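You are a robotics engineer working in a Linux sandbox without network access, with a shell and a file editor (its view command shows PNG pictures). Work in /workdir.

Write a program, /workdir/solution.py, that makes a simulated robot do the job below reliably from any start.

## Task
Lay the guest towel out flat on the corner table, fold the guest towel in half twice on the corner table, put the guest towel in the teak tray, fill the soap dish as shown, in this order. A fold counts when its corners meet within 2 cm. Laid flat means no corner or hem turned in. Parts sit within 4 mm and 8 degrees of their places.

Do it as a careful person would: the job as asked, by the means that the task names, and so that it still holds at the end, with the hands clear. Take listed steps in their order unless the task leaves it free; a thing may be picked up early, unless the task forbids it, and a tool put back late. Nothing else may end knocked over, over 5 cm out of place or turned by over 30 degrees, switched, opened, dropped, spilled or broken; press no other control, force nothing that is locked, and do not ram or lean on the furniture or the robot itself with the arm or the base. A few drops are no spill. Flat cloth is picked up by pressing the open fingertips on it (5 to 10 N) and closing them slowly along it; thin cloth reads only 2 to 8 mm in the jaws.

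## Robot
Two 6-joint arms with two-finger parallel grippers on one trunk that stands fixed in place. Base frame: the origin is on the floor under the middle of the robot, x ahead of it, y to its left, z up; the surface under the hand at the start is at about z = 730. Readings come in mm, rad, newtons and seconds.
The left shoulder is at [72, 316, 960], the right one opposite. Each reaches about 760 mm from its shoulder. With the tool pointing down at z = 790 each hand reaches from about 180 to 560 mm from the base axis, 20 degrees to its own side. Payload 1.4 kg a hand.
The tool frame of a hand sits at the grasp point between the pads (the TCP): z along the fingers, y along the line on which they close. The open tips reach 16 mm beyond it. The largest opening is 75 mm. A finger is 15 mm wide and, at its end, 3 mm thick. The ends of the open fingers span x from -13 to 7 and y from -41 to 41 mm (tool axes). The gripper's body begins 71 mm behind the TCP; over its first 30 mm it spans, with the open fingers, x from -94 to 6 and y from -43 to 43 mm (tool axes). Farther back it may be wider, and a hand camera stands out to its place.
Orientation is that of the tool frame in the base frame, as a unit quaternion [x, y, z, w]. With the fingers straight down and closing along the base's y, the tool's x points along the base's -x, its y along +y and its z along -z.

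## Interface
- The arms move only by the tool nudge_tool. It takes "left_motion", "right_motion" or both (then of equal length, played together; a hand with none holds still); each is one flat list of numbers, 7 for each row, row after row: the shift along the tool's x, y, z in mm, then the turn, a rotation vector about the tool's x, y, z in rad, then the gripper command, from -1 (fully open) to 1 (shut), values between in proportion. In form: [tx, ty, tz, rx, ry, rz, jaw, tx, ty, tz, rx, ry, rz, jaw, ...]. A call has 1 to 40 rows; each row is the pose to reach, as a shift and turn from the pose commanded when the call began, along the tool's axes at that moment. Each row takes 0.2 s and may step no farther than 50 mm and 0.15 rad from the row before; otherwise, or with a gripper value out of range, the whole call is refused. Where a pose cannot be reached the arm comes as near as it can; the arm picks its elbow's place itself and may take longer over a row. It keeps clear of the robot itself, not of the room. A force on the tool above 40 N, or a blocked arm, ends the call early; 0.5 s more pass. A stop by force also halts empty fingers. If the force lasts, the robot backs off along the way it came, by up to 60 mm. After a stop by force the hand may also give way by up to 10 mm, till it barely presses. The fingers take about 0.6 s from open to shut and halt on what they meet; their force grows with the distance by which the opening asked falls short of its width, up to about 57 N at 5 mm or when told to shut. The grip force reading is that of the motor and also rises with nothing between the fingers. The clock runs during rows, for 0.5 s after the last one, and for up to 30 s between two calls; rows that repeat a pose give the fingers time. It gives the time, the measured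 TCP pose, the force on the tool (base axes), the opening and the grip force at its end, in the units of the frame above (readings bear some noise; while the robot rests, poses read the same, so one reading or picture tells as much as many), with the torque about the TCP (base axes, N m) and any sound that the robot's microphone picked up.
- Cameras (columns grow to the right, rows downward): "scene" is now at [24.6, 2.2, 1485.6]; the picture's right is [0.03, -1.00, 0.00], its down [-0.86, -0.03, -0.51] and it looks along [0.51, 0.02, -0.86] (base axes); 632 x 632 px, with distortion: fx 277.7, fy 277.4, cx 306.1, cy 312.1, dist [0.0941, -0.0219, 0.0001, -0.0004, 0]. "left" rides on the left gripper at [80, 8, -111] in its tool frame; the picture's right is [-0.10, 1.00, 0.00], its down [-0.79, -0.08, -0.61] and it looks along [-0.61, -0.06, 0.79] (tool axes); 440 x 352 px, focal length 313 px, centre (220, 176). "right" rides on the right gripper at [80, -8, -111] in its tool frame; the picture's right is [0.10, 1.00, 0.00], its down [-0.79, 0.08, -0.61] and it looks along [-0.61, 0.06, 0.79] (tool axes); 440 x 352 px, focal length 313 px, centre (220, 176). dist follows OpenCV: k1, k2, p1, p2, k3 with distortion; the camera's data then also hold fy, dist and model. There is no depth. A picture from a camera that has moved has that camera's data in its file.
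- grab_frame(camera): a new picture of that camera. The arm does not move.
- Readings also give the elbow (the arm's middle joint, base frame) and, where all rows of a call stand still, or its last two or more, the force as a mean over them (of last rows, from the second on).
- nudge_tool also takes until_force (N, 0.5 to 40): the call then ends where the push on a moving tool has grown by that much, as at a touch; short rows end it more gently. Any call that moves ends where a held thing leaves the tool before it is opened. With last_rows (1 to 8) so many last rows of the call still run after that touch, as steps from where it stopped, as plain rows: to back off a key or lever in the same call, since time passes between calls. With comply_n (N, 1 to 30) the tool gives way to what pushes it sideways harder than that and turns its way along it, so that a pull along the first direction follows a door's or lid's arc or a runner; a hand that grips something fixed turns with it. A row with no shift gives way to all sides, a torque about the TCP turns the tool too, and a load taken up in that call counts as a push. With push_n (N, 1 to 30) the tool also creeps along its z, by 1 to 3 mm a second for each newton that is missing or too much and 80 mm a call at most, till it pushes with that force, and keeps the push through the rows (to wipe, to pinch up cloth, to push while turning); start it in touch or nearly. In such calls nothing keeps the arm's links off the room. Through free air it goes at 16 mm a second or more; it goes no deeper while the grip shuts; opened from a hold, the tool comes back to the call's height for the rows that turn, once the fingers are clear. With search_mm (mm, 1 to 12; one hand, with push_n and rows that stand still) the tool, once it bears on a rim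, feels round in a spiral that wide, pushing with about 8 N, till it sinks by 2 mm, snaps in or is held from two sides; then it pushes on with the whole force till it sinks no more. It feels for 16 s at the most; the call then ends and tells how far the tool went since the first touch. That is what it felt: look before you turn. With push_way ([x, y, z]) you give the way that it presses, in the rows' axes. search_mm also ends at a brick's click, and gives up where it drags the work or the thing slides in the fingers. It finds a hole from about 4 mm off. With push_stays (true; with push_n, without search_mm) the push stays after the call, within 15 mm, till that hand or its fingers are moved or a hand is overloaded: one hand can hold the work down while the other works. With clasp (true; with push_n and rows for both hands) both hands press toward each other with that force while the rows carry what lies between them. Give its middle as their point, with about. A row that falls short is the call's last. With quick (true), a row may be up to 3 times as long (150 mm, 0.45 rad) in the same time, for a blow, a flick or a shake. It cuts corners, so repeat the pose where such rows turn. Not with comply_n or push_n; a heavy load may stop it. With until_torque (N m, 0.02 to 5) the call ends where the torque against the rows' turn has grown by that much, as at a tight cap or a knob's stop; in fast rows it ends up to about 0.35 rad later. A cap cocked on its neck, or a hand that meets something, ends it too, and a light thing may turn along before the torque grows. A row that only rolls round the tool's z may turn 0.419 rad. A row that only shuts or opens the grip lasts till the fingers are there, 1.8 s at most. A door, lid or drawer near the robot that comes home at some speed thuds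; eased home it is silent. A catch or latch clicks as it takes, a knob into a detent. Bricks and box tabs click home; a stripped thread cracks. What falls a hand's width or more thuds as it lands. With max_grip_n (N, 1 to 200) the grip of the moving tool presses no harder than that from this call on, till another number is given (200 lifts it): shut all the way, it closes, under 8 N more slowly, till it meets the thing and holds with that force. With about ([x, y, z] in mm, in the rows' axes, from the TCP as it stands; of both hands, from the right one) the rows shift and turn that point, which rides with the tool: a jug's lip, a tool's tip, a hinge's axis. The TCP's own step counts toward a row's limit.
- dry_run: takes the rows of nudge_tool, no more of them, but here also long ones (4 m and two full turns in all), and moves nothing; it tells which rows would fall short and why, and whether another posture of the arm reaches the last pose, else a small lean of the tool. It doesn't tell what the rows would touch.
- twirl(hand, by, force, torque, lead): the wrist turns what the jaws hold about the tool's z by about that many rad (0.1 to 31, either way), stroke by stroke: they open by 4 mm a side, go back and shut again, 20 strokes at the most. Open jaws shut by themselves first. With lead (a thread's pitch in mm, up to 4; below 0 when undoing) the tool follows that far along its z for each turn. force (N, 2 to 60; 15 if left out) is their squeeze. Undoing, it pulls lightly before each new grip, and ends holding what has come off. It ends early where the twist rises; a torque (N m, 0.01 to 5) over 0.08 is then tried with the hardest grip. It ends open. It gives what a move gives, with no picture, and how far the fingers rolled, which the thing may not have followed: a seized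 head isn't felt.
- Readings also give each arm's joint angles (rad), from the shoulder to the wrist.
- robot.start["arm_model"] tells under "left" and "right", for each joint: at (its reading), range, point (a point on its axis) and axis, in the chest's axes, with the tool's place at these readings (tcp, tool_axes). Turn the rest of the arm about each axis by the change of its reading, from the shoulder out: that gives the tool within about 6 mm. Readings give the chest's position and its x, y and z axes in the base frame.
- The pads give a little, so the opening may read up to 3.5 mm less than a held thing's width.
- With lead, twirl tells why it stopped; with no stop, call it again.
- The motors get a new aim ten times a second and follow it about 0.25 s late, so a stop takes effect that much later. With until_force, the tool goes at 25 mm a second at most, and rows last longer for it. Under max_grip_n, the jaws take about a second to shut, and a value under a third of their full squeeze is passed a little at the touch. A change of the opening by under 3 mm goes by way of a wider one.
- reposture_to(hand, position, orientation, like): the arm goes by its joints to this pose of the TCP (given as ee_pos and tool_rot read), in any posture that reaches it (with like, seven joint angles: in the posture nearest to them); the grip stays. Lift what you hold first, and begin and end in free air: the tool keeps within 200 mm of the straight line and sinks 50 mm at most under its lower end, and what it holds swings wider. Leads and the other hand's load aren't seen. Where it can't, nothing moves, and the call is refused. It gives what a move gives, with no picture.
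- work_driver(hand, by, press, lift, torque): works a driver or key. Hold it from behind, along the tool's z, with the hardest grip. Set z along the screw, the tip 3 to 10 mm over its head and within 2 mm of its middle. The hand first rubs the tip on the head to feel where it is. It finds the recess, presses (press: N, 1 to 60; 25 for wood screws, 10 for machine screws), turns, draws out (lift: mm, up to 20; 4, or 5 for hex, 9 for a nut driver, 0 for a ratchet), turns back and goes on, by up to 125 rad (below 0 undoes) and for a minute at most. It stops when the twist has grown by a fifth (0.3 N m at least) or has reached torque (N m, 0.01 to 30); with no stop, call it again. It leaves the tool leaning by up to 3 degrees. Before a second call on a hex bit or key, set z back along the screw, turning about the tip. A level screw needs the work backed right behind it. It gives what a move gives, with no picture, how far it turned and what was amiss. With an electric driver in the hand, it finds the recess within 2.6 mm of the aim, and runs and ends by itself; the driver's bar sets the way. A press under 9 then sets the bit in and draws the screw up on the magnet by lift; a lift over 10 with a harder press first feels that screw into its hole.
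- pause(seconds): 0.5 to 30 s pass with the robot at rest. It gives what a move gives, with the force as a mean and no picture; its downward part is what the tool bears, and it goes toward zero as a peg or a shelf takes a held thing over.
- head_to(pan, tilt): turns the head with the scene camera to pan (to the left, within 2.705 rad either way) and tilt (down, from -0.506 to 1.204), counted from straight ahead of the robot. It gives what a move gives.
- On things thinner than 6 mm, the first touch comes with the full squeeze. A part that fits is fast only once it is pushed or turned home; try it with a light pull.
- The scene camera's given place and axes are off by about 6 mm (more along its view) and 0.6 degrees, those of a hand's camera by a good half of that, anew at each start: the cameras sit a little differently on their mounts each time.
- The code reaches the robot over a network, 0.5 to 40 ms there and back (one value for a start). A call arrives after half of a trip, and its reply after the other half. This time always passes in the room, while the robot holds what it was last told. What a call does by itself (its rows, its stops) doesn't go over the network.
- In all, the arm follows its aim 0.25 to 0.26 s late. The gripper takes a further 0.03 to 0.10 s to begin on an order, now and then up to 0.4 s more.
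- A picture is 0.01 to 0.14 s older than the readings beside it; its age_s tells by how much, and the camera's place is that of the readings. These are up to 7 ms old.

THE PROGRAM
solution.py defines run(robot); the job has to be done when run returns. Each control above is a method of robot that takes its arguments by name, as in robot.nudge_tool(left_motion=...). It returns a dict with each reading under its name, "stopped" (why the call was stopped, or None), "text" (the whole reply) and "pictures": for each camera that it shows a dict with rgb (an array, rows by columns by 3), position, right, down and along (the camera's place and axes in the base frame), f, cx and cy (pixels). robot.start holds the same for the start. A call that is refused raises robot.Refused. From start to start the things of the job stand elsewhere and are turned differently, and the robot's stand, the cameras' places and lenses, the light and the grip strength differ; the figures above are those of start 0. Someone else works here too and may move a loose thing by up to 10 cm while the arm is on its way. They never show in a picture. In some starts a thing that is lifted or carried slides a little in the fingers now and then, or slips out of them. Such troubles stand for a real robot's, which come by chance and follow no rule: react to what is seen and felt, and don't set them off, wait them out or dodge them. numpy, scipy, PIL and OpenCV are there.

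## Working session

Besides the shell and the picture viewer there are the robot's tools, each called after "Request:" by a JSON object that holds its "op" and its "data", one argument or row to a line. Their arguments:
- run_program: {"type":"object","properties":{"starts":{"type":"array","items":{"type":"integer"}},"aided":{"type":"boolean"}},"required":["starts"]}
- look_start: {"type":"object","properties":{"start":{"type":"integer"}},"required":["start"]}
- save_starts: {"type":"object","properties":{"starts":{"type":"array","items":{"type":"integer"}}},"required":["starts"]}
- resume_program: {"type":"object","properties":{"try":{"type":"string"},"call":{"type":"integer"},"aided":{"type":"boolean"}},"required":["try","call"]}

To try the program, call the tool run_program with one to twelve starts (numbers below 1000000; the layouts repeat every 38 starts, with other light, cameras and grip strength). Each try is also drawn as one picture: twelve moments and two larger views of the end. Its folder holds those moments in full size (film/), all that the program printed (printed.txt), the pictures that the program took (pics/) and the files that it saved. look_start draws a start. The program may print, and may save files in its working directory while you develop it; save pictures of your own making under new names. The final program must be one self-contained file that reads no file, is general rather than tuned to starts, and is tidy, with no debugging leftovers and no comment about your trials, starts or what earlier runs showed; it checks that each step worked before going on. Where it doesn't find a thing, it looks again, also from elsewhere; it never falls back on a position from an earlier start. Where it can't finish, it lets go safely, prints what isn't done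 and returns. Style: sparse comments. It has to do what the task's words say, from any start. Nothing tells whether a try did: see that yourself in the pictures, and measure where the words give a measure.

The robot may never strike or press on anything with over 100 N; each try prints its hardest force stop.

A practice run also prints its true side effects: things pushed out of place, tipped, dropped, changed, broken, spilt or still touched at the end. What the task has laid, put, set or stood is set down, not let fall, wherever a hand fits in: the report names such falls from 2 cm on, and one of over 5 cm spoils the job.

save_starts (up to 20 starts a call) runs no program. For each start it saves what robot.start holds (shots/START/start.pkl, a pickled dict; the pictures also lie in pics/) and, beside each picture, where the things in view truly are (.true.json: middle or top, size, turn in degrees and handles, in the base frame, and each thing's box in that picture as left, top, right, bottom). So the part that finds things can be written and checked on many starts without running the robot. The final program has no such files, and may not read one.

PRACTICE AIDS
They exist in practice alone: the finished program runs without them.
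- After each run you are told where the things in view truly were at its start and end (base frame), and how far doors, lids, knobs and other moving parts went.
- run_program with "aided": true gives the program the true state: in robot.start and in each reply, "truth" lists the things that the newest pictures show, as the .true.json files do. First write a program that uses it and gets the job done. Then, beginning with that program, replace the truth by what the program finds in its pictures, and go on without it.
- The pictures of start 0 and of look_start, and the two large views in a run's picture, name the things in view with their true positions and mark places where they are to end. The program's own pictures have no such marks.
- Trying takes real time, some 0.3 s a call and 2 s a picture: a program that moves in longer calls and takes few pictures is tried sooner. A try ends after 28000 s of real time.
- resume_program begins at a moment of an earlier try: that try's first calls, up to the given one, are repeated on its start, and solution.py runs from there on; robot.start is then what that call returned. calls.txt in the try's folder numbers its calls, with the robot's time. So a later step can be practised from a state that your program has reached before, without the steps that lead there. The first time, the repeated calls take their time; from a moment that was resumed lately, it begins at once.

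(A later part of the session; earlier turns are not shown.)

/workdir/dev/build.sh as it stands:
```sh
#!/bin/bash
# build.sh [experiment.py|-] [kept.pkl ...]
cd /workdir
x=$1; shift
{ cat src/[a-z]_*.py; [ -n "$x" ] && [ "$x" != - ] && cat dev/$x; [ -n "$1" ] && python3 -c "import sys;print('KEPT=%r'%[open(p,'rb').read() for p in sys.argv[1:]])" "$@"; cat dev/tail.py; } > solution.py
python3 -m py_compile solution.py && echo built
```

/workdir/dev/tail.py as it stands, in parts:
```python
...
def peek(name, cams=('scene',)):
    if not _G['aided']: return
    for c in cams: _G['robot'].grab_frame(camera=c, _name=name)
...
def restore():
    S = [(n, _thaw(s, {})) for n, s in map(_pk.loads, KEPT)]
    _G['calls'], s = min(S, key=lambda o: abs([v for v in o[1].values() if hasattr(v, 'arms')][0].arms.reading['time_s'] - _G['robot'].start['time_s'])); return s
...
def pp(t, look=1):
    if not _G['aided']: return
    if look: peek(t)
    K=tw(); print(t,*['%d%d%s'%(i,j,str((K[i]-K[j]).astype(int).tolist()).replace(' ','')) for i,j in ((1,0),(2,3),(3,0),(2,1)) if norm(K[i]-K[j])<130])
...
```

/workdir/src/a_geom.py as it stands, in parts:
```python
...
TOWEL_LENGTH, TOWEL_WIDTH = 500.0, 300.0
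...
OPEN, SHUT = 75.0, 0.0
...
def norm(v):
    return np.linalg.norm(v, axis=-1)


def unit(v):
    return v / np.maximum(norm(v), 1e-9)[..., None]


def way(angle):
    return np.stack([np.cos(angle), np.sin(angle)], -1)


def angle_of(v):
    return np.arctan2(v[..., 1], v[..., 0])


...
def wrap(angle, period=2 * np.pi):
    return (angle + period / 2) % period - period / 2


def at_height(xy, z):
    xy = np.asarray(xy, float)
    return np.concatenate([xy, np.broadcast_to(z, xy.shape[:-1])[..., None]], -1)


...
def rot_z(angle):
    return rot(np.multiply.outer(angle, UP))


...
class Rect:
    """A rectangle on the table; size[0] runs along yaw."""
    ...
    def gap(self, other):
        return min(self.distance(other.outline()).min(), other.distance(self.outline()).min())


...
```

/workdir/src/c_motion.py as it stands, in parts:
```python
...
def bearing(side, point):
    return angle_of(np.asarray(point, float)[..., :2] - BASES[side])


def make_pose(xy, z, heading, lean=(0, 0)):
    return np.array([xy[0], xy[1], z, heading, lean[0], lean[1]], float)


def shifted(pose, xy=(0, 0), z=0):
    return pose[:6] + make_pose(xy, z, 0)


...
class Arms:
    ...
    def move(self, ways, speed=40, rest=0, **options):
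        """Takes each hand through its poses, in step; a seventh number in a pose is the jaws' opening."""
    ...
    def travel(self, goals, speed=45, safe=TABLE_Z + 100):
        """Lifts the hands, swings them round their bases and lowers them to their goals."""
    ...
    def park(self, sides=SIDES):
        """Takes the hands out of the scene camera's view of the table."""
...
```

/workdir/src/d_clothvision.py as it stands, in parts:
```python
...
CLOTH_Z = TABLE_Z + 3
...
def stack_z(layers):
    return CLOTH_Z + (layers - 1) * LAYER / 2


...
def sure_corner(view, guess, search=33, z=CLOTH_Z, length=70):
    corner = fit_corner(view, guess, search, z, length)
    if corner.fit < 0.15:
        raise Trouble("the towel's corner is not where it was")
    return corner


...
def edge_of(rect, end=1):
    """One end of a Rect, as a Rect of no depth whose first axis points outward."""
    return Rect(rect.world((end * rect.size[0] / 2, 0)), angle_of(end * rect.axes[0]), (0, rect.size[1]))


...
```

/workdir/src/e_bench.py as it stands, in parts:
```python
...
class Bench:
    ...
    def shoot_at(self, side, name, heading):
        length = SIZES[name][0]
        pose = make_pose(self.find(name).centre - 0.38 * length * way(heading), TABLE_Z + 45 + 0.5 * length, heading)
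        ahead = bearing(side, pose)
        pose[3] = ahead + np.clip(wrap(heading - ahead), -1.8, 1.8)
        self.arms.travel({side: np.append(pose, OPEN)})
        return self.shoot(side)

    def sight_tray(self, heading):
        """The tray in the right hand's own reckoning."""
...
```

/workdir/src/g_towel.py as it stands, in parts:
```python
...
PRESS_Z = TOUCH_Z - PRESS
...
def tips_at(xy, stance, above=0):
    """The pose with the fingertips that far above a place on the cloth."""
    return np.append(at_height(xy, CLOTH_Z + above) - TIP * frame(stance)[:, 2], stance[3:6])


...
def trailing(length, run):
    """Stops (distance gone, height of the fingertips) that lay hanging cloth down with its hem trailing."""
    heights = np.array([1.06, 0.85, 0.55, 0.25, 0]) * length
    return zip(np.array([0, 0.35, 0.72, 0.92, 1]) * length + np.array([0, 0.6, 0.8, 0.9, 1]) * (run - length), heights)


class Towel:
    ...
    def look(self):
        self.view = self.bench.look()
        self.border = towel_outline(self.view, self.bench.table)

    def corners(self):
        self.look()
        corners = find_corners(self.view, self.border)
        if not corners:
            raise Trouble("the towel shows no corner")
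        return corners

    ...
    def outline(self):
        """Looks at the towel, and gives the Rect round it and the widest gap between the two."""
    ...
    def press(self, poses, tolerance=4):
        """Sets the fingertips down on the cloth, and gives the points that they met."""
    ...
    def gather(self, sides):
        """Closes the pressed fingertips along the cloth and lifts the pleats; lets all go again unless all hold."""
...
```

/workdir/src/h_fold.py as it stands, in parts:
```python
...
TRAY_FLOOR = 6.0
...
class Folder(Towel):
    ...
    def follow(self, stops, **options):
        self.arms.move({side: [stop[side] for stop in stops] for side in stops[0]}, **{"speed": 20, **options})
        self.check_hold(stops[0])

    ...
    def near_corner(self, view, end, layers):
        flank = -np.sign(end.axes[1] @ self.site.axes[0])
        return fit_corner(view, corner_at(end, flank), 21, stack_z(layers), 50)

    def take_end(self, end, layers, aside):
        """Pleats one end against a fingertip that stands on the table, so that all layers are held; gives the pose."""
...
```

```bash
cd /workdir; for d in runs/0[4-7]*; do [ -f $d/printed.txt ] || continue; if grep -qE "^(tray|t) " $d/printed.txt; then echo "== $d gap $(grep -B1 '_r_held' $d/log.txt | grep -o 'g [0-9.]*$' | tr '\n' ' ')"; grep -E "^(fold2|q|tray|t) " $d/printed.txt; fi; done | tail -120
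```

```text
== runs/060_start26 gap g 13.8 
q 10[-9,-3,-4] 23[-11,-9,-18] 30[-5,3,7] 21[-7,-3,-7]
t 10[3,8,-8] 23[6,-19,-16] 30[3,8,3] 21[6,-19,-5]
== runs/061_start26 gap 
q 10[4,-13,6] 23[3,-23,16] 30[-5,2,-6] 21[-6,-8,4]
t 10[-24,-2,5] 23[-38,2,16] 30[3,3,-6] 21[-11,7,5]
== runs/062_start26 gap 
q 10[0,-2,6] 23[-5,-19,16] 30[-5,2,-6] 21[-10,-15,4]
t 10[5,-7,3] 23[20,-6,16] 30[-2,-8,-6] 21[13,-7,7]
== runs/063_start25 gap 
q 10[-23,9,20] 23[14,0,29] 30[-35,2,-3] 21[2,-7,6]
t 10[-11,-30,11] 23[5,-12,24] 30[-10,-21,-5] 21[6,-3,8]
== runs/066_start26 gap g 11.3 
fold2 10[-13,2,-6] 23[-2,-23,34] 30[-2,7,-6] 21[9,-18,34]
tray 10[9,-3,4] 23[28,-12,18] 30[-6,22,0] 21[13,13,14]
== runs/066_start30 gap g 11.7 
fold2 10[-16,4,8] 23[6,-6,35] 30[-18,-1,-5] 21[4,-11,22]
tray 10[1,-2,5] 23[5,2,19] 30[4,6,-5] 21[8,10,9]
== runs/067_start12 gap g 12.6 
fold2 10[-11,-1,0] 23[-6,-7,16] 30[20,-4,0] 21[25,-10,16]
tray 10[6,-16,0] 23[-1,-12,16] 30[13,20,0] 21[6,24,16]
== runs/067_start23 gap g 10.5 
fold2 10[1,3,12] 23[26,-8,23] 30[10,-6,-5] 21[35,-17,6]
tray 10[-3,4,9] 23[-4,20,23] 30[11,16,-1] 21[10,32,13]
== runs/067_start25 gap g 11.2 
fold2 10[-8,-6,-1] 23[23,-27,41] 30[18,-4,-1] 21[49,-25,41]
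tray 10[13,-9,0] 23[31,-25,17] 30[5,16,0] 21[23,0,17]
== runs/067_start33 gap g 10.9 
fold2 10[12,-7,20] 23[0,-1,6] 30[-22,2,0] 21[-34,8,-14]
tray 10[1,9,20] 23[0,-5,4] 30[-12,-18,0] 21[-13,-32,-16]
== runs/067_start4 gap g 10.5 
fold2 10[1,-32,-20] 23[2,-41,-18] 30[-26,12,-1] 21[-25,3,1]
tray 10[-24,-19,-25] 23[-30,-5,-11] 30[6,25,-14] 21[0,39,0]
== runs/067_start7 gap g 10.9 
fold2 10[-11,-15,-1] 23[-3,-20,17] 30[17,-3,-1] 21[25,-8,17]
tray 10[8,-18,13] 23[-18,0,40] 30[41,4,0] 21[15,22,27]
== runs/078_start10 gap g 10.8 
fold2 10[-13,0,17] 23[-19,-5,-2] 30[-13,4,5] 21[-19,-1,-14]
tray 10[-18,-24,11] 23[1,-28,0] 30[-18,-16,0] 21[1,-20,-11]
== runs/078_start16 gap g 8.8 
fold2 10[-8,-1,3] 23[-1,-13,20] 30[4,-4,-6] 21[11,-16,11]
tray 10[-25,-9,0] 21[1,12,10]
== runs/078_start17 gap g 12.4 
fold2 10[2,3,7] 23[16,-5,21] 30[6,-4,-5] 21[20,-12,9]
tray 10[4,-2,5] 23[7,12,18] 30[7,4,-5] 21[10,18,8]
== runs/078_start2 gap g 12.0 
fold2 10[21,-8,5] 23[18,-10,-23] 30[8,2,21] 21[5,0,-7]
tray 10[8,-23,-3] 23[44,-2,-10] 30[-5,-14,12] 21[31,7,5]
```

```bash
cd /workdir; cat dev/sh.py; python3 - <<'E'
import pickle
p,t,l=pickle.load(open('runs/078_start2/p044_s_tray.pkl','rb'))
for x in t: print(x)
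E
```

```text
# sh.py cols run:pattern[:mode] ...   mode: t(top) T(top fine) r(raw) h(raw half) c(scene crop)
exec(open('/workdir/dev/load.py').read())
ims=[]
def zoom(f):
    p=pic(f)[0]; v=View(p); ys,xs=np.nonzero(cv2.erode(v.colours['teal'],disc(1))>0.5); h=int(max(np.ptp(xs)*.4,np.ptp(ys)*.5))+14; x,y=(xs.min()+xs.max())//2,(ys.min()+ys.max())//2
    return cv2.resize(bgr(p['rgb'][max(y-h,0):y+h,max(x-h*5//4,0):x+h*5//4]),(264,211),interpolation=cv2.INTER_CUBIC)
for a in sys.argv[2:]:
    run,pat,mode=(a.split(':')+['t'])[:3]
    for f in sorted(set(f for q in pat.split(',') for f in pics(run,q))):
        p=pic(f)[0]; m=mode if 'dist' in p or mode in 'rh' else 'h' if mode=='z' else 'r'
        im={'t':lambda:topim(p),'T':lambda:topim(p,size=(600,400),step=1.4),'s':lambda:topim(p,size=(760,520),step=3),'r':lambda:bgr(p['rgb']),'h':lambda:cv2.resize(bgr(p['rgb']),None,fx=.6,fy=.6,interpolation=cv2.INTER_AREA),'z':lambda:zoom(f),'c':lambda:bgr(p['rgb'][130:430,120:500])}[m]()
        ims.append(label(im,f.split('start')[1][:-4]))
save(ims,int(sys.argv[1]))
{'name': 'guest towel', 'centre': [405.0, -600.0, 752.0], 'corners': [[492.0, -508.0, 754.0], [289.0, -534.0, 742.0], [304.0, -693.0, 739.0], [532.0, -653.0, 745.0]], 'top_z': 773.0, 'own_corners': [[289.0, -534.0, 742.0], [297.0, -557.0, 739.0], [328.0, -550.0, 744.0], [284.0, -548.0, 754.0]], 'lies_open': 0.26}
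{'name': 'corner table', 'top': [495.0, -170.0, 730.0], 'size': [1130.0, 590.0], 'yaw': -90.0}
{'name': 'vanity tray', 'top': [416.0, -598.0, 736.0], 'size': [208.0, 308.0], 'yaw': -91.0}
{'name': 'soap drainer', 'centre': [317.0, 299.0, 741.0], 'size': [96.0, 56.0, 22.0], 'yaw': 66.0, 'tilt': 0, 'foot_top_z': [730.0, 752.0]}
{'name': 'soap bar', 'centre': [333.0, 147.0, 740.0], 'size': [68.0, 40.0, 21.0], 'yaw': -42.0, 'tilt': 0, 'foot_top_z': [730.0, 751.0]}
{'name': 'dish lid', 'centre': [533.0, 249.0, 756.0], 'size': [107.0, 67.0, 53.0], 'yaw': 95.0, 'tilt': 0, 'foot_top_z': [730.0, 783.0]}
{'name': 'teak tray', 'centre': [416.0, -598.0, 744.0], 'size': [220.0, 320.0, 28.0], 'yaw': -91.0, 'tilt': 0, 'foot_top_z': [730.0, 758.0]}
```

```bash
cd /workdir; cat > dev/x40.py <<'E'
def carry_in(self, which, aside, lean=0.25, run=205, final=45):
    arms = self.arms; box,_ = self.outline()
    tray = self.bench.sight_tray(self.site.yaw + which * np.pi / 3)
    end = edge_of(Rect(box.centre, box.yaw + np.pi / 2, box.size[::-1]), which)
    start = self.take_end(end, 4, aside)
    print('gap', arms.gap('right'))
    peek('held', ['right']); pp('held')
    inward = tray.axes[0]
    def over(back, height):
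        xy = tray.centre + (back + final - TOWEL_LENGTH / 4) * inward
        b = bearing("right", xy)
        heading = np.clip(angle_of(inward) + which * np.pi / 2, b - 1.9, b + 1.9)
        return {"right": tips_at(xy, make_pose(xy, 0, heading, lean * inward), TRAY_FLOOR + height)}
    lifted = [{"right": shifted(start, -back * end.axes[0], height)} for back, height in ((50, 90), (130, 245))]
    self.follow(lifted, rest=3); pp('hang')
    self.follow([over(run, 240)], rest=3); pp('hang2')
    stops=[over(run - gone, height + 16) for gone, height in trailing(185, run)]
    self.follow(stops[:3], speed=15); pp('mid')
    self.follow(stops[3:], speed=15, rest=1)
    peek('down', ['right']); pp('down')
    arms.move({"right": np.append(shifted(arms.aim["right"], -20 * inward), OPEN)}, speed=12, rest=1)
    peek('open', ['right'])
    arms.move({"right": shifted(arms.aim["right"], z=50)}, speed=15)
    self.bench.shoot_at('right','tray',0)
    arms.park(); pp('tray')
def experiment(robot):
    w=restore()['w']; pp('q')
    carry_in(w, -w.sense, 72, run=250, final=35)
E
dev/build.sh x40.py runs/078_start2/keep_q129.pkl runs/078_start17/keep_q136.pkl runs/078_start16/keep_q179.pkl runs/078_start10/keep_q252.pkl; sed -n '128,131p' runs/078_start2/calls.txt | cut -c1-150
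```

```text
built
128 268.8 s nudge_tool
129 268.9 s grab_frame
130 269.0 s grab_frame
131 273.3 s nudge_tool
```

Request:
{"op": "resume_program", "data": {
  "try": "078_start17",
  "call": 136,
  "aided": true
}}

```text
start 17: the program ran to its end; ended at 318 s after 30 calls; force stops 0; side effects: none; picture: runs/079_start17/film.png
truly, at the start (base frame, mm): guest towel middle [376.0, 196.0, 753.0], its own corners [[378.0, 302.0, 733.0], [349.0, 139.0, 733.0], [409.0, 27.0, 733.0], [420.0, 320.0, 733.0]], 23% lying open; corner table top [495.0, 80.0, 730.0], turned -90.0 degrees; vanity tray top [439.0, -254.0, 736.0], turned -74.0 degrees; soap drainer middle [289.0, 532.0, 741.0], turned 136.0 degrees; soap bar middle [341.0, 408.0, 740.0], turned -4.0 degrees; dish lid middle [541.0, 511.0, 756.0], turned -94.0 degrees; soap dish middle [432.0, 470.0, 738.0], turned -90.0 degrees; teak tray middle [439.0, -254.0, 744.0], turned -74.0 degrees
truly, at the end (base frame, mm): guest towel middle [440.0, -341.0, 751.0], its own corners [[539.0, -248.0, 739.0], [555.0, -265.0, 743.0], [526.0, -256.0, 751.0], [521.0, -286.0, 739.0]], 25% lying open; corner table top [495.0, 80.0, 730.0], turned -90.0 degrees; vanity tray top [439.0, -347.0, 736.0], turned -89.0 degrees; soap drainer middle [289.0, 532.0, 741.0], turned 136.0 degrees; soap bar middle [341.0, 408.0, 740.0], turned -4.0 degrees; dish lid middle [541.0, 511.0, 756.0], turned -94.0 degrees
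q 10[2,3,7] 23[16,-5,21] 30[6,-4,-5] 21[20,-12,9]
gap 11.9
held 10[3,3,7] 23[17,-7,20] 30[5,-3,-5] 21[19,-13,8]
hang 10[-9,29,15] 23[-66,46,90] 30[59,-15,-47] 21[2,2,28]
hang2 10[24,6,13] 23[79,60,72] 30[-49,-48,-26] 21[6,6,33]
mid 10[21,-16,2] 23[9,30,13] 30[-15,-39,0] 21[-27,7,11]
down 10[16,-18,4] 23[5,30,12] 30[-17,-39,0] 21[-28,9,8]
tray 10[16,-17,4] 23[5,30,12] 30[-18,-38,0] 21[-29,9,8]
calls 166 sim 317.6 real 150
```

```bash
cd /workdir; python3 dev/sh.py 4 079_start17:_q,held,hang,mid,down,open,_r.,tray:z
```

```text
(no output)
```

View /workdir/v/s.png

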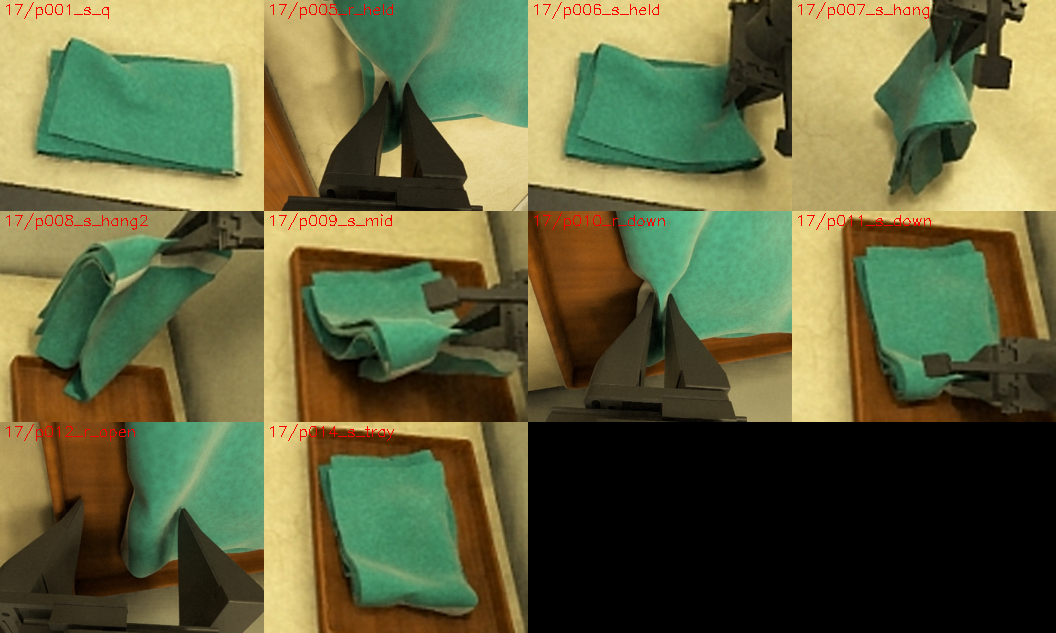

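```bash
cd /workdir; cat > dev/y41.py <<'E'
def carry_in(self, aside, beta=0.0, lean=0.25, outside=4, opening=64, drop=11, share=1.0, extra=20, pull=20, low=16, pics=1, rel='plain'):
    arms = self.arms; box,_ = self.outline(); which=self.sense; pp('q',0)
    tray = self.bench.sight_tray(self.site.yaw + which * np.pi / 3)
    end = edge_of(Rect(box.centre, box.yaw + np.pi / 2, box.size[::-1]), which)
    corner = self.near_corner(self.view, end, 4)
    ahead = unit(end.centre - corner.tip) @ end.axes[1] * end.axes[1]
    out = way(end.yaw + which * beta)
    inset = aside * ahead - (opening / 2 - outside) * out
    stance, _ = arms.stance("right", at_height(corner.tip + inset, PRESS_Z), angle_of(ahead) + which * beta, cant=0)
    stance[4:] -= drop / opening * out
    arms.travel({"right": np.append(tips_at(corner.tip + inset - (aside - 37) * ahead, stance, 45), opening)})
    seen = sure_corner(self.bench.look("right"), corner, z=stack_z(4))
    pose = tips_at(seen.tip + inset, stance, drop / 2)
    arms.move({"right": shifted(pose, z=30)})
    met = self.press({"right": pose}, 1.5)["right"]
    peek('press', ['right'])
    self.gather(["right"])
    start = tips_at(met[:2], stance, met[2] - CLOTH_Z)
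    print('gap', arms.gap('right'))
    peek('held', ['right']); pp('held')
    turn = wrap(tray.yaw + np.pi - end.yaw)
    R = rot_z(turn)[:2, :2]
    grip = R @ (corner.tip + inset - 15 * out - box.centre)
    hang = norm(corner.tip + inset - box.corners()).max() - 45
    inward = -R @ out
    trail = unit(share * unit(-grip) + (1 - share) * tray.axes[0])
    print('hang', int(hang), grip)
    def over(back, height):
        xy = tray.centre + grip + back * trail
        b = bearing("right", xy)
        heading = np.clip(stance[3] + turn, b - 1.9, b + 1.9)
        return {"right": tips_at(xy, make_pose(xy, 0, heading, lean * inward), TRAY_FLOOR + height)}
    lifted = [{"right": shifted(start, back * (trail @ R), height)} for back, height in ((50, 90), (130, hang + 60))]
    run = hang + extra
    self.follow(lifted + [over(run, hang + 55)], rest=3); pp('hang')
    stops=[over(run - gone, height + low) for gone, height in trailing(hang, run)]
    self.follow(stops, speed=15, rest=1)
    peek('down', ['right']); pp('down')
    arms.move({"right": np.append(shifted(arms.aim["right"], -pull * inward), OPEN)}, speed=12, rest=1)
    peek('open', ['right'])
    arms.move({"right": shifted(arms.aim["right"], z=50)}, speed=15)
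    arms.move({"right": shifted(arms.aim["right"], (0,-120), z=100)}, speed=45)
    pp('tray')
def experiment(robot):
    w=restore()['w']
    carry_in(w, **ARGS)
E
cat > dev/tr.sh <<'E'
#!/bin/bash
cd /workdir; { cat dev/y41.py; echo "ARGS=dict($1)"; } > dev/x41.py
dev/build.sh x41.py runs/078_start2/keep_q129.pkl runs/078_start17/keep_q136.pkl runs/078_start16/keep_q179.pkl runs/078_start10/keep_q252.pkl; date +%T
E
chmod +x dev/tr.sh; dev/tr.sh "aside=32"
```

```text
built
13:37:20
```

Request:
{"op": "resume_program", "data": {
  "try": "078_start17",
  "call": 136,
  "aided": true
}}

```text
start 17: the program ran to its end; ended at 317 s after 25 calls; force stops 0; side effects: none; picture: runs/080_start17/film.png
truly, at the start (base frame, mm): guest towel middle [376.0, 196.0, 753.0], its own corners [[378.0, 302.0, 733.0], [349.0, 139.0, 733.0], [409.0, 27.0, 733.0], [420.0, 320.0, 733.0]], 23% lying open; corner table top [495.0, 80.0, 730.0], turned -90.0 degrees; vanity tray top [439.0, -254.0, 736.0], turned -74.0 degrees; soap drainer middle [289.0, 532.0, 741.0], turned 136.0 degrees; soap bar middle [341.0, 408.0, 740.0], turned -4.0 degrees; dish lid middle [541.0, 511.0, 756.0], turned -94.0 degrees; soap dish middle [432.0, 470.0, 738.0], turned -90.0 degrees; teak tray middle [439.0, -254.0, 744.0], turned -74.0 degrees
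truly, at the end (base frame, mm): guest towel middle [400.0, -343.0, 753.0], its own corners [[313.0, -446.0, 752.0], [312.0, -443.0, 762.0], [323.0, -428.0, 777.0], [316.0, -436.0, 742.0]], 24% lying open; corner table top [495.0, 80.0, 730.0], turned -90.0 degrees; vanity tray top [439.0, -347.0, 736.0], turned -89.0 degrees; soap drainer middle [289.0, 532.0, 741.0], turned 136.0 degrees; soap bar middle [341.0, 408.0, 740.0], turned -4.0 degrees; dish lid middle [541.0, 511.0, 756.0], turned -94.0 degrees; teak tray middle [439.0, -347.0, 744.0], turned -89.0 degrees
q 10[2,3,7] 23[16,-5,21] 30[6,-4,-5] 21[20,-12,9]
gap 12.4
held 10[9,-4,35] 23[10,-14,39] 30[6,-2,-13] 21[7,-12,-9]
hang 214 [-77.  -59.3]
hang 10[3,5,35] 23[9,5,44] 30[6,8,-14] 21[12,8,-5]
down 10[4,11,32] 23[10,11,41] 30[6,6,-16] 21[12,6,-7]
tray 10[-1,3,10] 23[7,8,35] 30[3,10,-10] 21[11,15,15]
calls 161 sim 317.0 real 163
```

```bash
cd /workdir; dev/tr.sh "aside=22,beta=0.45,opening=74,outside=6"
```

```text
built
13:40:56
```

Request:
{"op": "resume_program", "data": {
  "try": "078_start17",
  "call": 136,
  "aided": true
}}

```text
start 17: the program ran to its end; ended at 316 s after 24 calls; force stops 0; side effects: none; picture: runs/081_start17/film.png
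truly, at the start (base frame, mm): guest towel middle [376.0, 196.0, 753.0], its own corners [[378.0, 302.0, 733.0], [349.0, 139.0, 733.0], [409.0, 27.0, 733.0], [420.0, 320.0, 733.0]], 23% lying open; corner table top [495.0, 80.0, 730.0], turned -90.0 degrees; vanity tray top [439.0, -254.0, 736.0], turned -74.0 degrees; soap drainer middle [289.0, 532.0, 741.0], turned 136.0 degrees; soap bar middle [341.0, 408.0, 740.0], turned -4.0 degrees; dish lid middle [541.0, 511.0, 756.0], turned -94.0 degrees; soap dish middle [432.0, 470.0, 738.0], turned -90.0 degrees; teak tray middle [439.0, -254.0, 744.0], turned -74.0 degrees
truly, at the end (base frame, mm): guest towel middle [410.0, -355.0, 751.0], its own corners [[321.0, -450.0, 739.0], [312.0, -437.0, 742.0], [318.0, -425.0, 767.0], [329.0, -436.0, 740.0]], 25% lying open; corner table top [495.0, 80.0, 730.0], turned -90.0 degrees; vanity tray top [439.0, -347.0, 736.0], turned -89.0 degrees; soap drainer middle [289.0, 532.0, 741.0], turned 136.0 degrees; soap bar middle [341.0, 408.0, 740.0], turned -4.0 degrees; dish lid middle [541.0, 511.0, 756.0], turned -94.0 degrees; teak tray middle [439.0, -347.0, 744.0], turned -89.0 degrees
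q 10[2,3,7] 23[16,-5,21] 30[6,-4,-5] 21[20,-12,9]
gap 8.9
held 10[0,2,12] 23[8,-5,45] 30[3,-8,-8] 21[11,-15,25]
hang 212 [-79.4 -49.2]
hang 10[-2,-2,8] 23[7,4,42] 30[4,1,-5] 21[13,7,29]
down 10[-2,0,9] 23[9,8,42] 30[4,2,-5] 21[15,10,28]
tray 10[-9,13,3] 23[-11,11,27] 30[8,14,1] 21[6,12,25]
calls 160 sim 315.8 real 181
```

```bash
cd /workdir; python3 dev/sh.py 4 08{0,1}_start17:press,held,hang,mid,down,open,tray:z
```

```text
(no output)
```

View /workdir/v/s.png

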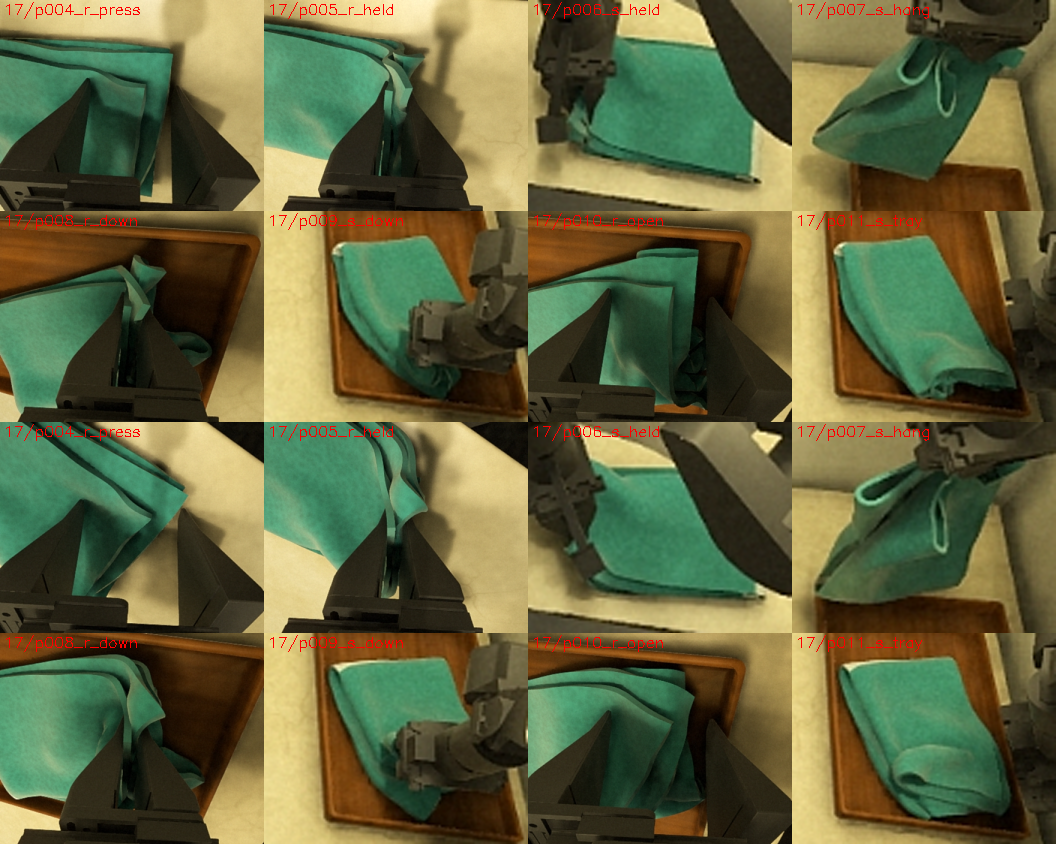

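```bash
cd /workdir; cat > dev/t41.py <<'E'
import pickle,glob,sys,numpy as np
from scipy.spatial.transform import Rotation
for run in sys.argv[1:]:
    print('==',run)
    fs=sorted(glob.glob('runs/%s/p*.pkl'%run)); k=[i for i,f in enumerate(fs) if 'r_held' in f][-1]
    ref=None
    def get(f):
        p,t,l=pickle.load(open(f,'rb')); t=[x for x in t if x['name']=='guest towel']
        return (np.array(t[0]['own_corners']),np.array(t[0]['centre']),l) if t else (None,None,l)
    def fr(f):
        K,c,l=get(f); A=Rotation.from_quat(l['right_tool_rot']).as_matrix(); y=A[:2,1]/np.linalg.norm(A[:2,1]); p=np.array(l['right_ee_pos'])+16*A[:,2]
        y*=np.sign(y@(p-c)[:2]); x=np.array([-y[1],y[0]]); x*=np.sign(x@(K.mean(0)-c)[:2]); return p,np.array([y,x])
    ref=fr(fs[k]); order=None
    for f in fs[k-1:k+8]:
        if 'r_down' in f: ref=fr(f)
        K,c,l=get(f)
        if K is None or 's_held' in f or 's_down' in f or 'hang' in f: continue
        if order is None:
            b=K[:,2].argmin(); order=[b,3-b,(b+2)%4,b^1]
        L=np.column_stack([(K[:,:2]-ref[0][:2])@ref[1].T,K[:,2]-730])[order]
        print('%-12s'%f.split('/')[-1][5:-4],'along',L[:,0].round().astype(int),'lat',L[:,1].round().astype(int),'z',L[:,2].astype(int),'g',l['right_finger_gap'],'tip z %d'%(ref[0][2]-730),'pairs',np.linalg.norm(L[:,:2]-np.roll(L[:,:2],-1,0),axis=1).astype(int))
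        if 'tray' in f: break
E
python3 dev/t41.py 078_start{2,10,16,17} 066_start{26,30} 067_start{12,23,25,33,7} 080_start17 081_start17
```

```text
== 078_start2
r            along [46 46 39 37] lat [35 40 62 54] z [ 3 10  5 26] g 63.7 tip z 42 pairs [ 5 22  8 20]
r_held       along [18 28 44 42] lat [40 37 46 30] z [20 36 50 64] g 12.0 tip z 42 pairs [10 18 17 26]
r_down       along [16 32 49 43] lat [39 31 43 25] z [ 9 19 34 45] g 10.3 tip z 32 pairs [17 21 19 30]
r_open       along [15 46 56 59] lat [47 39 61 48] z [14  9 13 26] g 74.5 tip z 32 pairs [31 23 13 44]
s_tray       along [15 46 55 59] lat [47 39 62 48] z [14  9 12 24] g 74.5 tip z 32 pairs [31 24 14 44]
== 078_start10
r            along [47 51 45 47] lat [41 54 73 54] z [ 3  8  6 20] g 64.4 tip z 42 pairs [13 19 19 12]
r_held       along [29 39 60 12] lat [23 33 48 45] z [39 37 49 96] g 10.8 tip z 42 pairs [13 25 48 27]
r_down       along [19 35 37 17] lat [25 32 68 54] z [33 36 53 83] g 9.6 tip z 29 pairs [18 35 24 29]
r_open       along [39 53 45 50] lat [35 54 82 63] z [ 9  9  9 20] g 74.4 tip z 29 pairs [23 29 20 29]
s_tray       along [39 52 45 50] lat [35 55 82 63] z [ 9  9  9 20] g 74.8 tip z 29 pairs [24 28 20 29]
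== 078_start16
r            along [19 23 22  6] lat [49 53 61 50] z [ 3  9 12 23] g 63.6 tip z 35 pairs [ 5  8 19 13]
r_held       along [33 25 23  8] lat [41 42 46 49] z [ 3 31 56 60] g 8.8 tip z 35 pairs [ 8  4 15 26]
r_down       along [-119   20   43   17] lat [-82  49  55  48] z [ 9  9 28 63] g 7.8 tip z 32 pairs [191  23  26 188]
r_open       along [-120   16   41   40] lat [-83  55  64  51] z [ 9  9  9 22] g 74.7 tip z 32 pairs [194  26  13 209]
s_tray       along [-120   16   41   40] lat [-83  56  65  53] z [ 9  9  9 19] g 74.7 tip z 32 pairs [195  26  12 210]
== 078_start17
r            along [36 40 43 31] lat [59 65 63 43] z [ 3  8 15 24] g 64.0 tip z 39 pairs [ 7  3 23 16]
r_held       along [ 42  35  34 -10] lat [37 59 56 39] z [33 56 63 88] g 12.4 tip z 39 pairs [23  3 47 52]
r_down       along [44 35 40 -2] lat [42 65 56 41] z [23 43 50 78] g 11.6 tip z 26 pairs [24 10 44 46]
r_open       along [50 57 53 43] lat [63 67 69 51] z [ 9 14 19 27] g 75.1 tip z 26 pairs [ 8  4 20 13]
s_tray       along [50 57 53 43] lat [63 67 69 51] z [ 9 14 19 27] g 75.1 tip z 26 pairs [ 8  4 20 13]
== 066_start26
r            along [44 26 49 42] lat [65 57 54 52] z [ 3 37  3  9] g 63.9 tip z 40 pairs [20 23  7 13]
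r_held       along [58 25 54 53] lat [50 58 25 41] z [37 72 29 45] g 11.3 tip z 40 pairs [34 43 16 10]
r_down       along [35 -6 39 45] lat [58 68 25 48] z [22 73 15  9] g 10.8 tip z 29 pairs [42 62 24 13]
r_open       along [37 27 56 47] lat [93 78 71 91] z [13 27  9  9] g 75.0 tip z 29 pairs [18 30 21  9]
s            along [37 27 56 47] lat [93 78 71 92] z [13 27  9  9] g 75.0 tip z 29 pairs [18 30 22  9]
s            along [37 27 56 47] lat [93 78 71 92] z [13 27  9  9] g 75.0 tip z 29 pairs [18 30 22  9]
r            along [37 27 56 47] lat [93 78 71 92] z [13 27  9  9] g 75.0 tip z 29 pairs [18 30 22  9]
r_rim        along [37 27 56 47] lat [93 78 71 92] z [13 27  9  9] g 31.7 tip z 29 pairs [18 30 22  9]
s            along [33 24 55 43] lat [  1 -15 -17   1] z [13 27  9  9] g 31.7 tip z 29 pairs [18 30 21 10]
== 066_start30
r            along [34 34 39 27] lat [57 39 55 51] z [ 4  9 17 39] g 63.9 tip z 38 pairs [18 16 11  8]
r_held       along [38 38 40  0] lat [42 54 46 58] z [21 35 47 88] g 11.7 tip z 38 pairs [12  8 42 41]
r_down       along [44 41 45 13] lat [36 56 48 55] z [15 36 44 76] g 10.6 tip z 35 pairs [20  8 32 36]
r_open       along [49 52 51 44] lat [62 69 71 60] z [ 9 14 19 28] g 74.8 tip z 35 pairs [ 7  2 12  5]
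s            along [49 52 51 44] lat [62 69 71 60] z [ 9 14 19 28] g 74.8 tip z 35 pairs [ 7  2 12  5]
s            along [49 52 51 44] lat [62 69 71 60] z [ 9 14 19 28] g 74.8 tip z 35 pairs [ 7  2 12  5]
r            along [49 52 51 44] lat [62 69 71 60] z [ 9 14 19 28] g 74.8 tip z 35 pairs [ 7  2 12  5]
r_rim        along [49 52 51 44] lat [62 69 71 60] z [ 9 14 19 28] g 31.7 tip z 35 pairs [ 7  2 12  5]
s            along [51 53 52 47] lat [-28 -22 -20 -31] z [ 9 14 19 28] g 31.7 tip z 35 pairs [ 6  2 12  5]
== 067_start12
r            along [41 39 31 39] lat [49 29 34 60] z [ 3  3 19  3] g 64.0 tip z 38 pairs [20  9 26 11]
r_held       along [42 17  3 36] lat [35 27 39 58] z [39 29 79 54] g 12.6 tip z 38 pairs [26 18 38 23]
r_down       along [30 10  3 26] lat [50 34 48 65] z [25 19 63 32] g 11.9 tip z 30 pairs [26 16 28 15]
r_open       along [35 33 28 22] lat [72 48 59 83] z [ 9  9 25  9] g 74.5 tip z 30 pairs [23 12 24 17]
s_tray       along [35 33 28 22] lat [72 48 59 83] z [ 9  9 25  9] g 74.5 tip z 30 pairs [23 12 24 17]
== 067_start23
r            along [29 33 36 25] lat [55 66 66 28] z [ 3  8 20 26] g 64.3 tip z 35 pairs [11  3 38 27]
r_held       along [ 31  40  25 -17] lat [29 47 58 29] z [27 21 69 79] g 10.5 tip z 35 pairs [20 18 50 47]
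r_down       along [33 45 36 -1] lat [39 48 55 34] z [19 16 64 78] g 9.9 tip z 30 pairs [15 11 42 34]
r_open       along [41 52 55 45] lat [54 70 66 34] z [ 9 10 19 32] g 74.5 tip z 30 pairs [19  5 33 20]
s_tray       along [41 52 55 45] lat [54 70 66 34] z [ 9 10 19 32] g 74.5 tip z 30 pairs [19  5 33 20]
== 067_start25
r            along [35 17 41 42] lat [66 14 41 59] z [ 3 44  3  4] g 63.9 tip z 36 pairs [55 35 18 10]
r_held       along [ 22 -30  28  33] lat [69 18 30 52] z [64 77 39 56] g 11.2 tip z 36 pairs [72 59 22 20]
r_down       along [24 -8 28 37] lat [66 61 21 50] z [54 64 28 52] g 10.9 tip z 29 pairs [32 54 31 20]
r_open       along [36 13 46 50] lat [71 70 47 63] z [ 9 26  9  9] g 75.0 tip z 29 pairs [23 39 16 15]
s_tray       along [36 13 46 50] lat [71 70 47 63] z [ 9 26  9  9] g 75.0 tip z 29 pairs [23 39 16 15]
== 067_start33
r            along [41 41 40 35] lat [49 72 71 37] z [ 3  3  9 23] g 64.6 tip z 39 pairs [22  0 34 13]
r_held       along [35 43 39 -6] lat [33 56 60 29] z [33 53 62 89] g 10.9 tip z 39 pairs [24  6 54 41]
r_down       along [27 43 30 -9] lat [31 51 65 34] z [21 31 63 84] g 10.0 tip z 27 pairs [25 18 49 36]
r_open       along [39 46 45 40] lat [58 78 83 49] z [ 9  9 13 29] g 75.0 tip z 27 pairs [21  5 34  9]
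s_tray       along [39 46 45 40] lat [58 78 83 49] z [ 9  9 13 29] g 75.0 tip z 27 pairs [21  5 34  9]
== 067_start7
r            along [26 18 38 41] lat [63 38 35 52] z [ 3 20  3  4] g 63.4 tip z 36 pairs [26 20 17 18]
r_held       along [31 -9 17 35] lat [56 29 28 38] z [64 81 18 32] g 10.9 tip z 36 pairs [48 26 20 18]
r_down       along [34 -4 20 36] lat [54 30 26 36] z [57 75 12 24] g 10.4 tip z 29 pairs [45 24 18 17]
r_open       along [52 39 21 61] lat [57 34 33 40] z [22 49  9  9] g 74.9 tip z 29 pairs [26 17 41 19]
s_tray       along [52 39 21 61] lat [57 34 33 40] z [22 49  9  9] g 74.9 tip z 29 pairs [26 17 41 19]
== 080_start17
r_press      along [31 34 36 20] lat [21 27 26  6] z [ 3  8 17 28] g 64.0 tip z 41 pairs [ 6  2 25 18]
r_held       along [15 18 14  2] lat [21 27 18 12] z [34 47 82 73] g 12.4 tip z 41 pairs [ 6  9 13 16]
r_down       along [17 23 19  7] lat [23 29 18 12] z [24 40 72 65] g 11.1 tip z 28 pairs [ 8 11 13 14]
r_open       along [43 45 46 35] lat [28 38 35 20] z [12 23 32 48] g 74.8 tip z 28 pairs [10  3 19 12]
s_tray       along [42 45 46 35] lat [28 38 35 21] z [12 22 32 47] g 74.8 tip z 28 pairs [10  3 18 10]
== 081_start17
r_press      along [38 43 45 23] lat [14 16 13  1] z [ 3  8 15 26] g 74.0 tip z 36 pairs [ 6  3 25 19]
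r_held       along [10 19 21  2] lat [13 12 11  8] z [29 37 49 74] g 8.9 tip z 36 pairs [ 8  2 18  9]
r_down       along [17 21 23  7] lat [14 16 15  6] z [32 37 46 74] g 8.6 tip z 31 pairs [ 4  1 18 12]
r_open       along [36 42 52 42] lat [34 45 30 18] z [12  9 17 48] g 75.1 tip z 31 pairs [13 18 15 16]
s_tray       along [35 44 52 45] lat [36 49 36 24] z [10  9 12 37] g 74.8 tip z 31 pairs [16 15 13 15]
```

```bash
cd /workdir; cat > dev/t42.py <<'E'
import pickle,glob,sys,numpy as np
def get(f):
    p,t,l=pickle.load(open(f,'rb')); t=[x for x in t or [] if x['name']=='guest towel']
    return (np.array(t[0]['own_corners']),np.array(t[0]['centre']),t[0]['lies_open'],np.array(t[0]['corners'])) if t else None
def line(n,K,ax,o):
    L=np.column_stack([(K[:,:2]-K[o[0],:2])@ax.T,K[:,2]-730])[o]; D=np.linalg.norm(L[:,None,:2]-L[:,:2],axis=2)
    return '%s al%s lat%s z%s adj %d max %d'%(n,*[str(v.round().astype(int).tolist()).replace(' ','') for v in (L[1:,0],L[1:,1],L[:,2])],max(D[i,i-1] for i in range(4)),D.max())
for run in sys.argv[1:]:
    fs=sorted(glob.glob('runs/%s/p*_s*.pkl'%run)); S=[(f,get(f)) for f in fs]; S=[s for s in S if s[1]]
    q=[i for i,(f,s) in enumerate(S) if f.endswith(('fold2.pkl','_q.pkl'))]
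    if not q: continue
    K,c,_,_=S[q[-1]][1]; out=run[:3]+'/'+run.split('start')[1]
    st=[s for f,s in S[:q[-1]] if np.linalg.norm(s[0][:,None]-s[0],axis=2).max()>470 and s[0][:,2].max()<760]
    if st:
        K1=st[-1][0]; m=np.linalg.norm(K1-K.mean(0),axis=1); fx=np.argsort(m)[:2]; b=fx[K1[fx,2].argmin()]
        if abs(K1[fx[0],2]-K1[fx[1],2])<2: mv=np.argsort(m)[2:]; b=mv[K1[mv,2].argmin()]^1
        o=[b,3-b,(b+2)%4,b^1]
        u=(K1[o[0]]-K1[o[3]])[:2]; u/=np.linalg.norm(u); v=np.array([-u[1],u[0]]); v*=-np.sign(v[0]); ax=np.array([u,v])
        out+=' s%+d F1 fix%s mov%s | '%(np.sign(u[1]),(ax@(K1[o[1]]-K1[o[0]])[:2]).round().astype(int),(ax@(K1[o[2]]-K1[o[3]])[:2]*[-1,1]).round().astype(int))+line('F2',K,ax,o)
        T=[s for f,s in S[q[-1]:] if f.endswith(('tray.pkl','_t.pkl'))]
        if T:
            sg=np.sign(u[1]); R=np.array([[0,-sg],[sg,0]]); out+=' | '+line('T',T[-1][0],ax@R.T,o)
        print(out)
E
python3 dev/t42.py $(ls runs | grep -E "^0(6[6-9]|7[0-8])")
```

```text
067/12 s+1 F1 fix[ 4 18] mov[-5 31] | F2 al[3,2,-7] lat[20,31,6] z[3,3,3,19] adj 26 max 31 | T al[12,5,0] lat[21,36,12] z[9,9,9,25] adj 24 max 36
067/23 s+1 F1 fix[5 8] mov[-3 27] | F2 al[5,8,-5] lat[11,10,-27] z[3,8,20,26] adj 38 max 38 | T al[9,13,6] lat[17,13,-19] z[9,10,19,32] adj 33 max 36
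067/25 s+1 F1 fix[ 4 17] mov[-11  68] | F2 al[5,-1,-28] lat[18,26,-22] z[3,4,3,44] adj 55 max 55 | T al[5,-7,-30] lat[16,25,26] z[9,9,9,26] adj 39 max 39
067/33 s+1 F1 fix[ 3 20] mov[-5 39] | F2 al[2,1,-7] lat[22,22,-12] z[3,3,9,23] adj 34 max 35 | T al[12,12,-1] lat[18,23,-9] z[9,9,13,29] adj 34 max 34
067/4 s-1 F1 fix[  3 -25] mov[  2 -12] | F2 al[3,-29,-41] lat[-25,-24,2] z[4,3,23,22] adj 41 max 51 | T al[0,-24,-30] lat[-39,-20,5] z[9,9,34,20] adj 39 max 53
067/7 s+1 F1 fix[ 5 16] mov[-9 31] | F2 al[4,-11,-20] lat[17,28,4] z[3,4,3,20] adj 26 max 30 | T al[41,34,18] lat[3,21,-1] z[9,9,22,49] adj 41 max 41
078/10 s+1 F1 fix[ 4 12] mov[-3  5] | F2 al[4,0,0] lat[13,32,13] z[3,8,6,20] adj 19 max 32 | T al[18,18,18] lat[16,44,24] z[9,9,9,20] adj 30 max 47
078/16 s+1 F1 fix[4 1] mov[-4  8] | F2 al[4,3,-13] lat[4,12,1] z[3,9,12,23] adj 19 max 19 | T al[136,161,160] lat[140,149,137] z[9,9,9,19] adj 210 max 219
078/17 s+1 F1 fix[4 3] mov[-5 13] | F2 al[4,7,-5] lat[6,4,-16] z[3,8,15,24] adj 23 max 23 | T al[7,3,-7] lat[4,6,-12] z[9,14,19,27] adj 20 max 21
078/2 s-1 F1 fix[-1  4] mov[-6 11] | F2 al[0,-6,-9] lat[5,27,19] z[3,10,5,26] adj 22 max 27 | T al[30,40,44] lat[-9,13,-1] z[14,9,12,24] adj 44 max 44
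```

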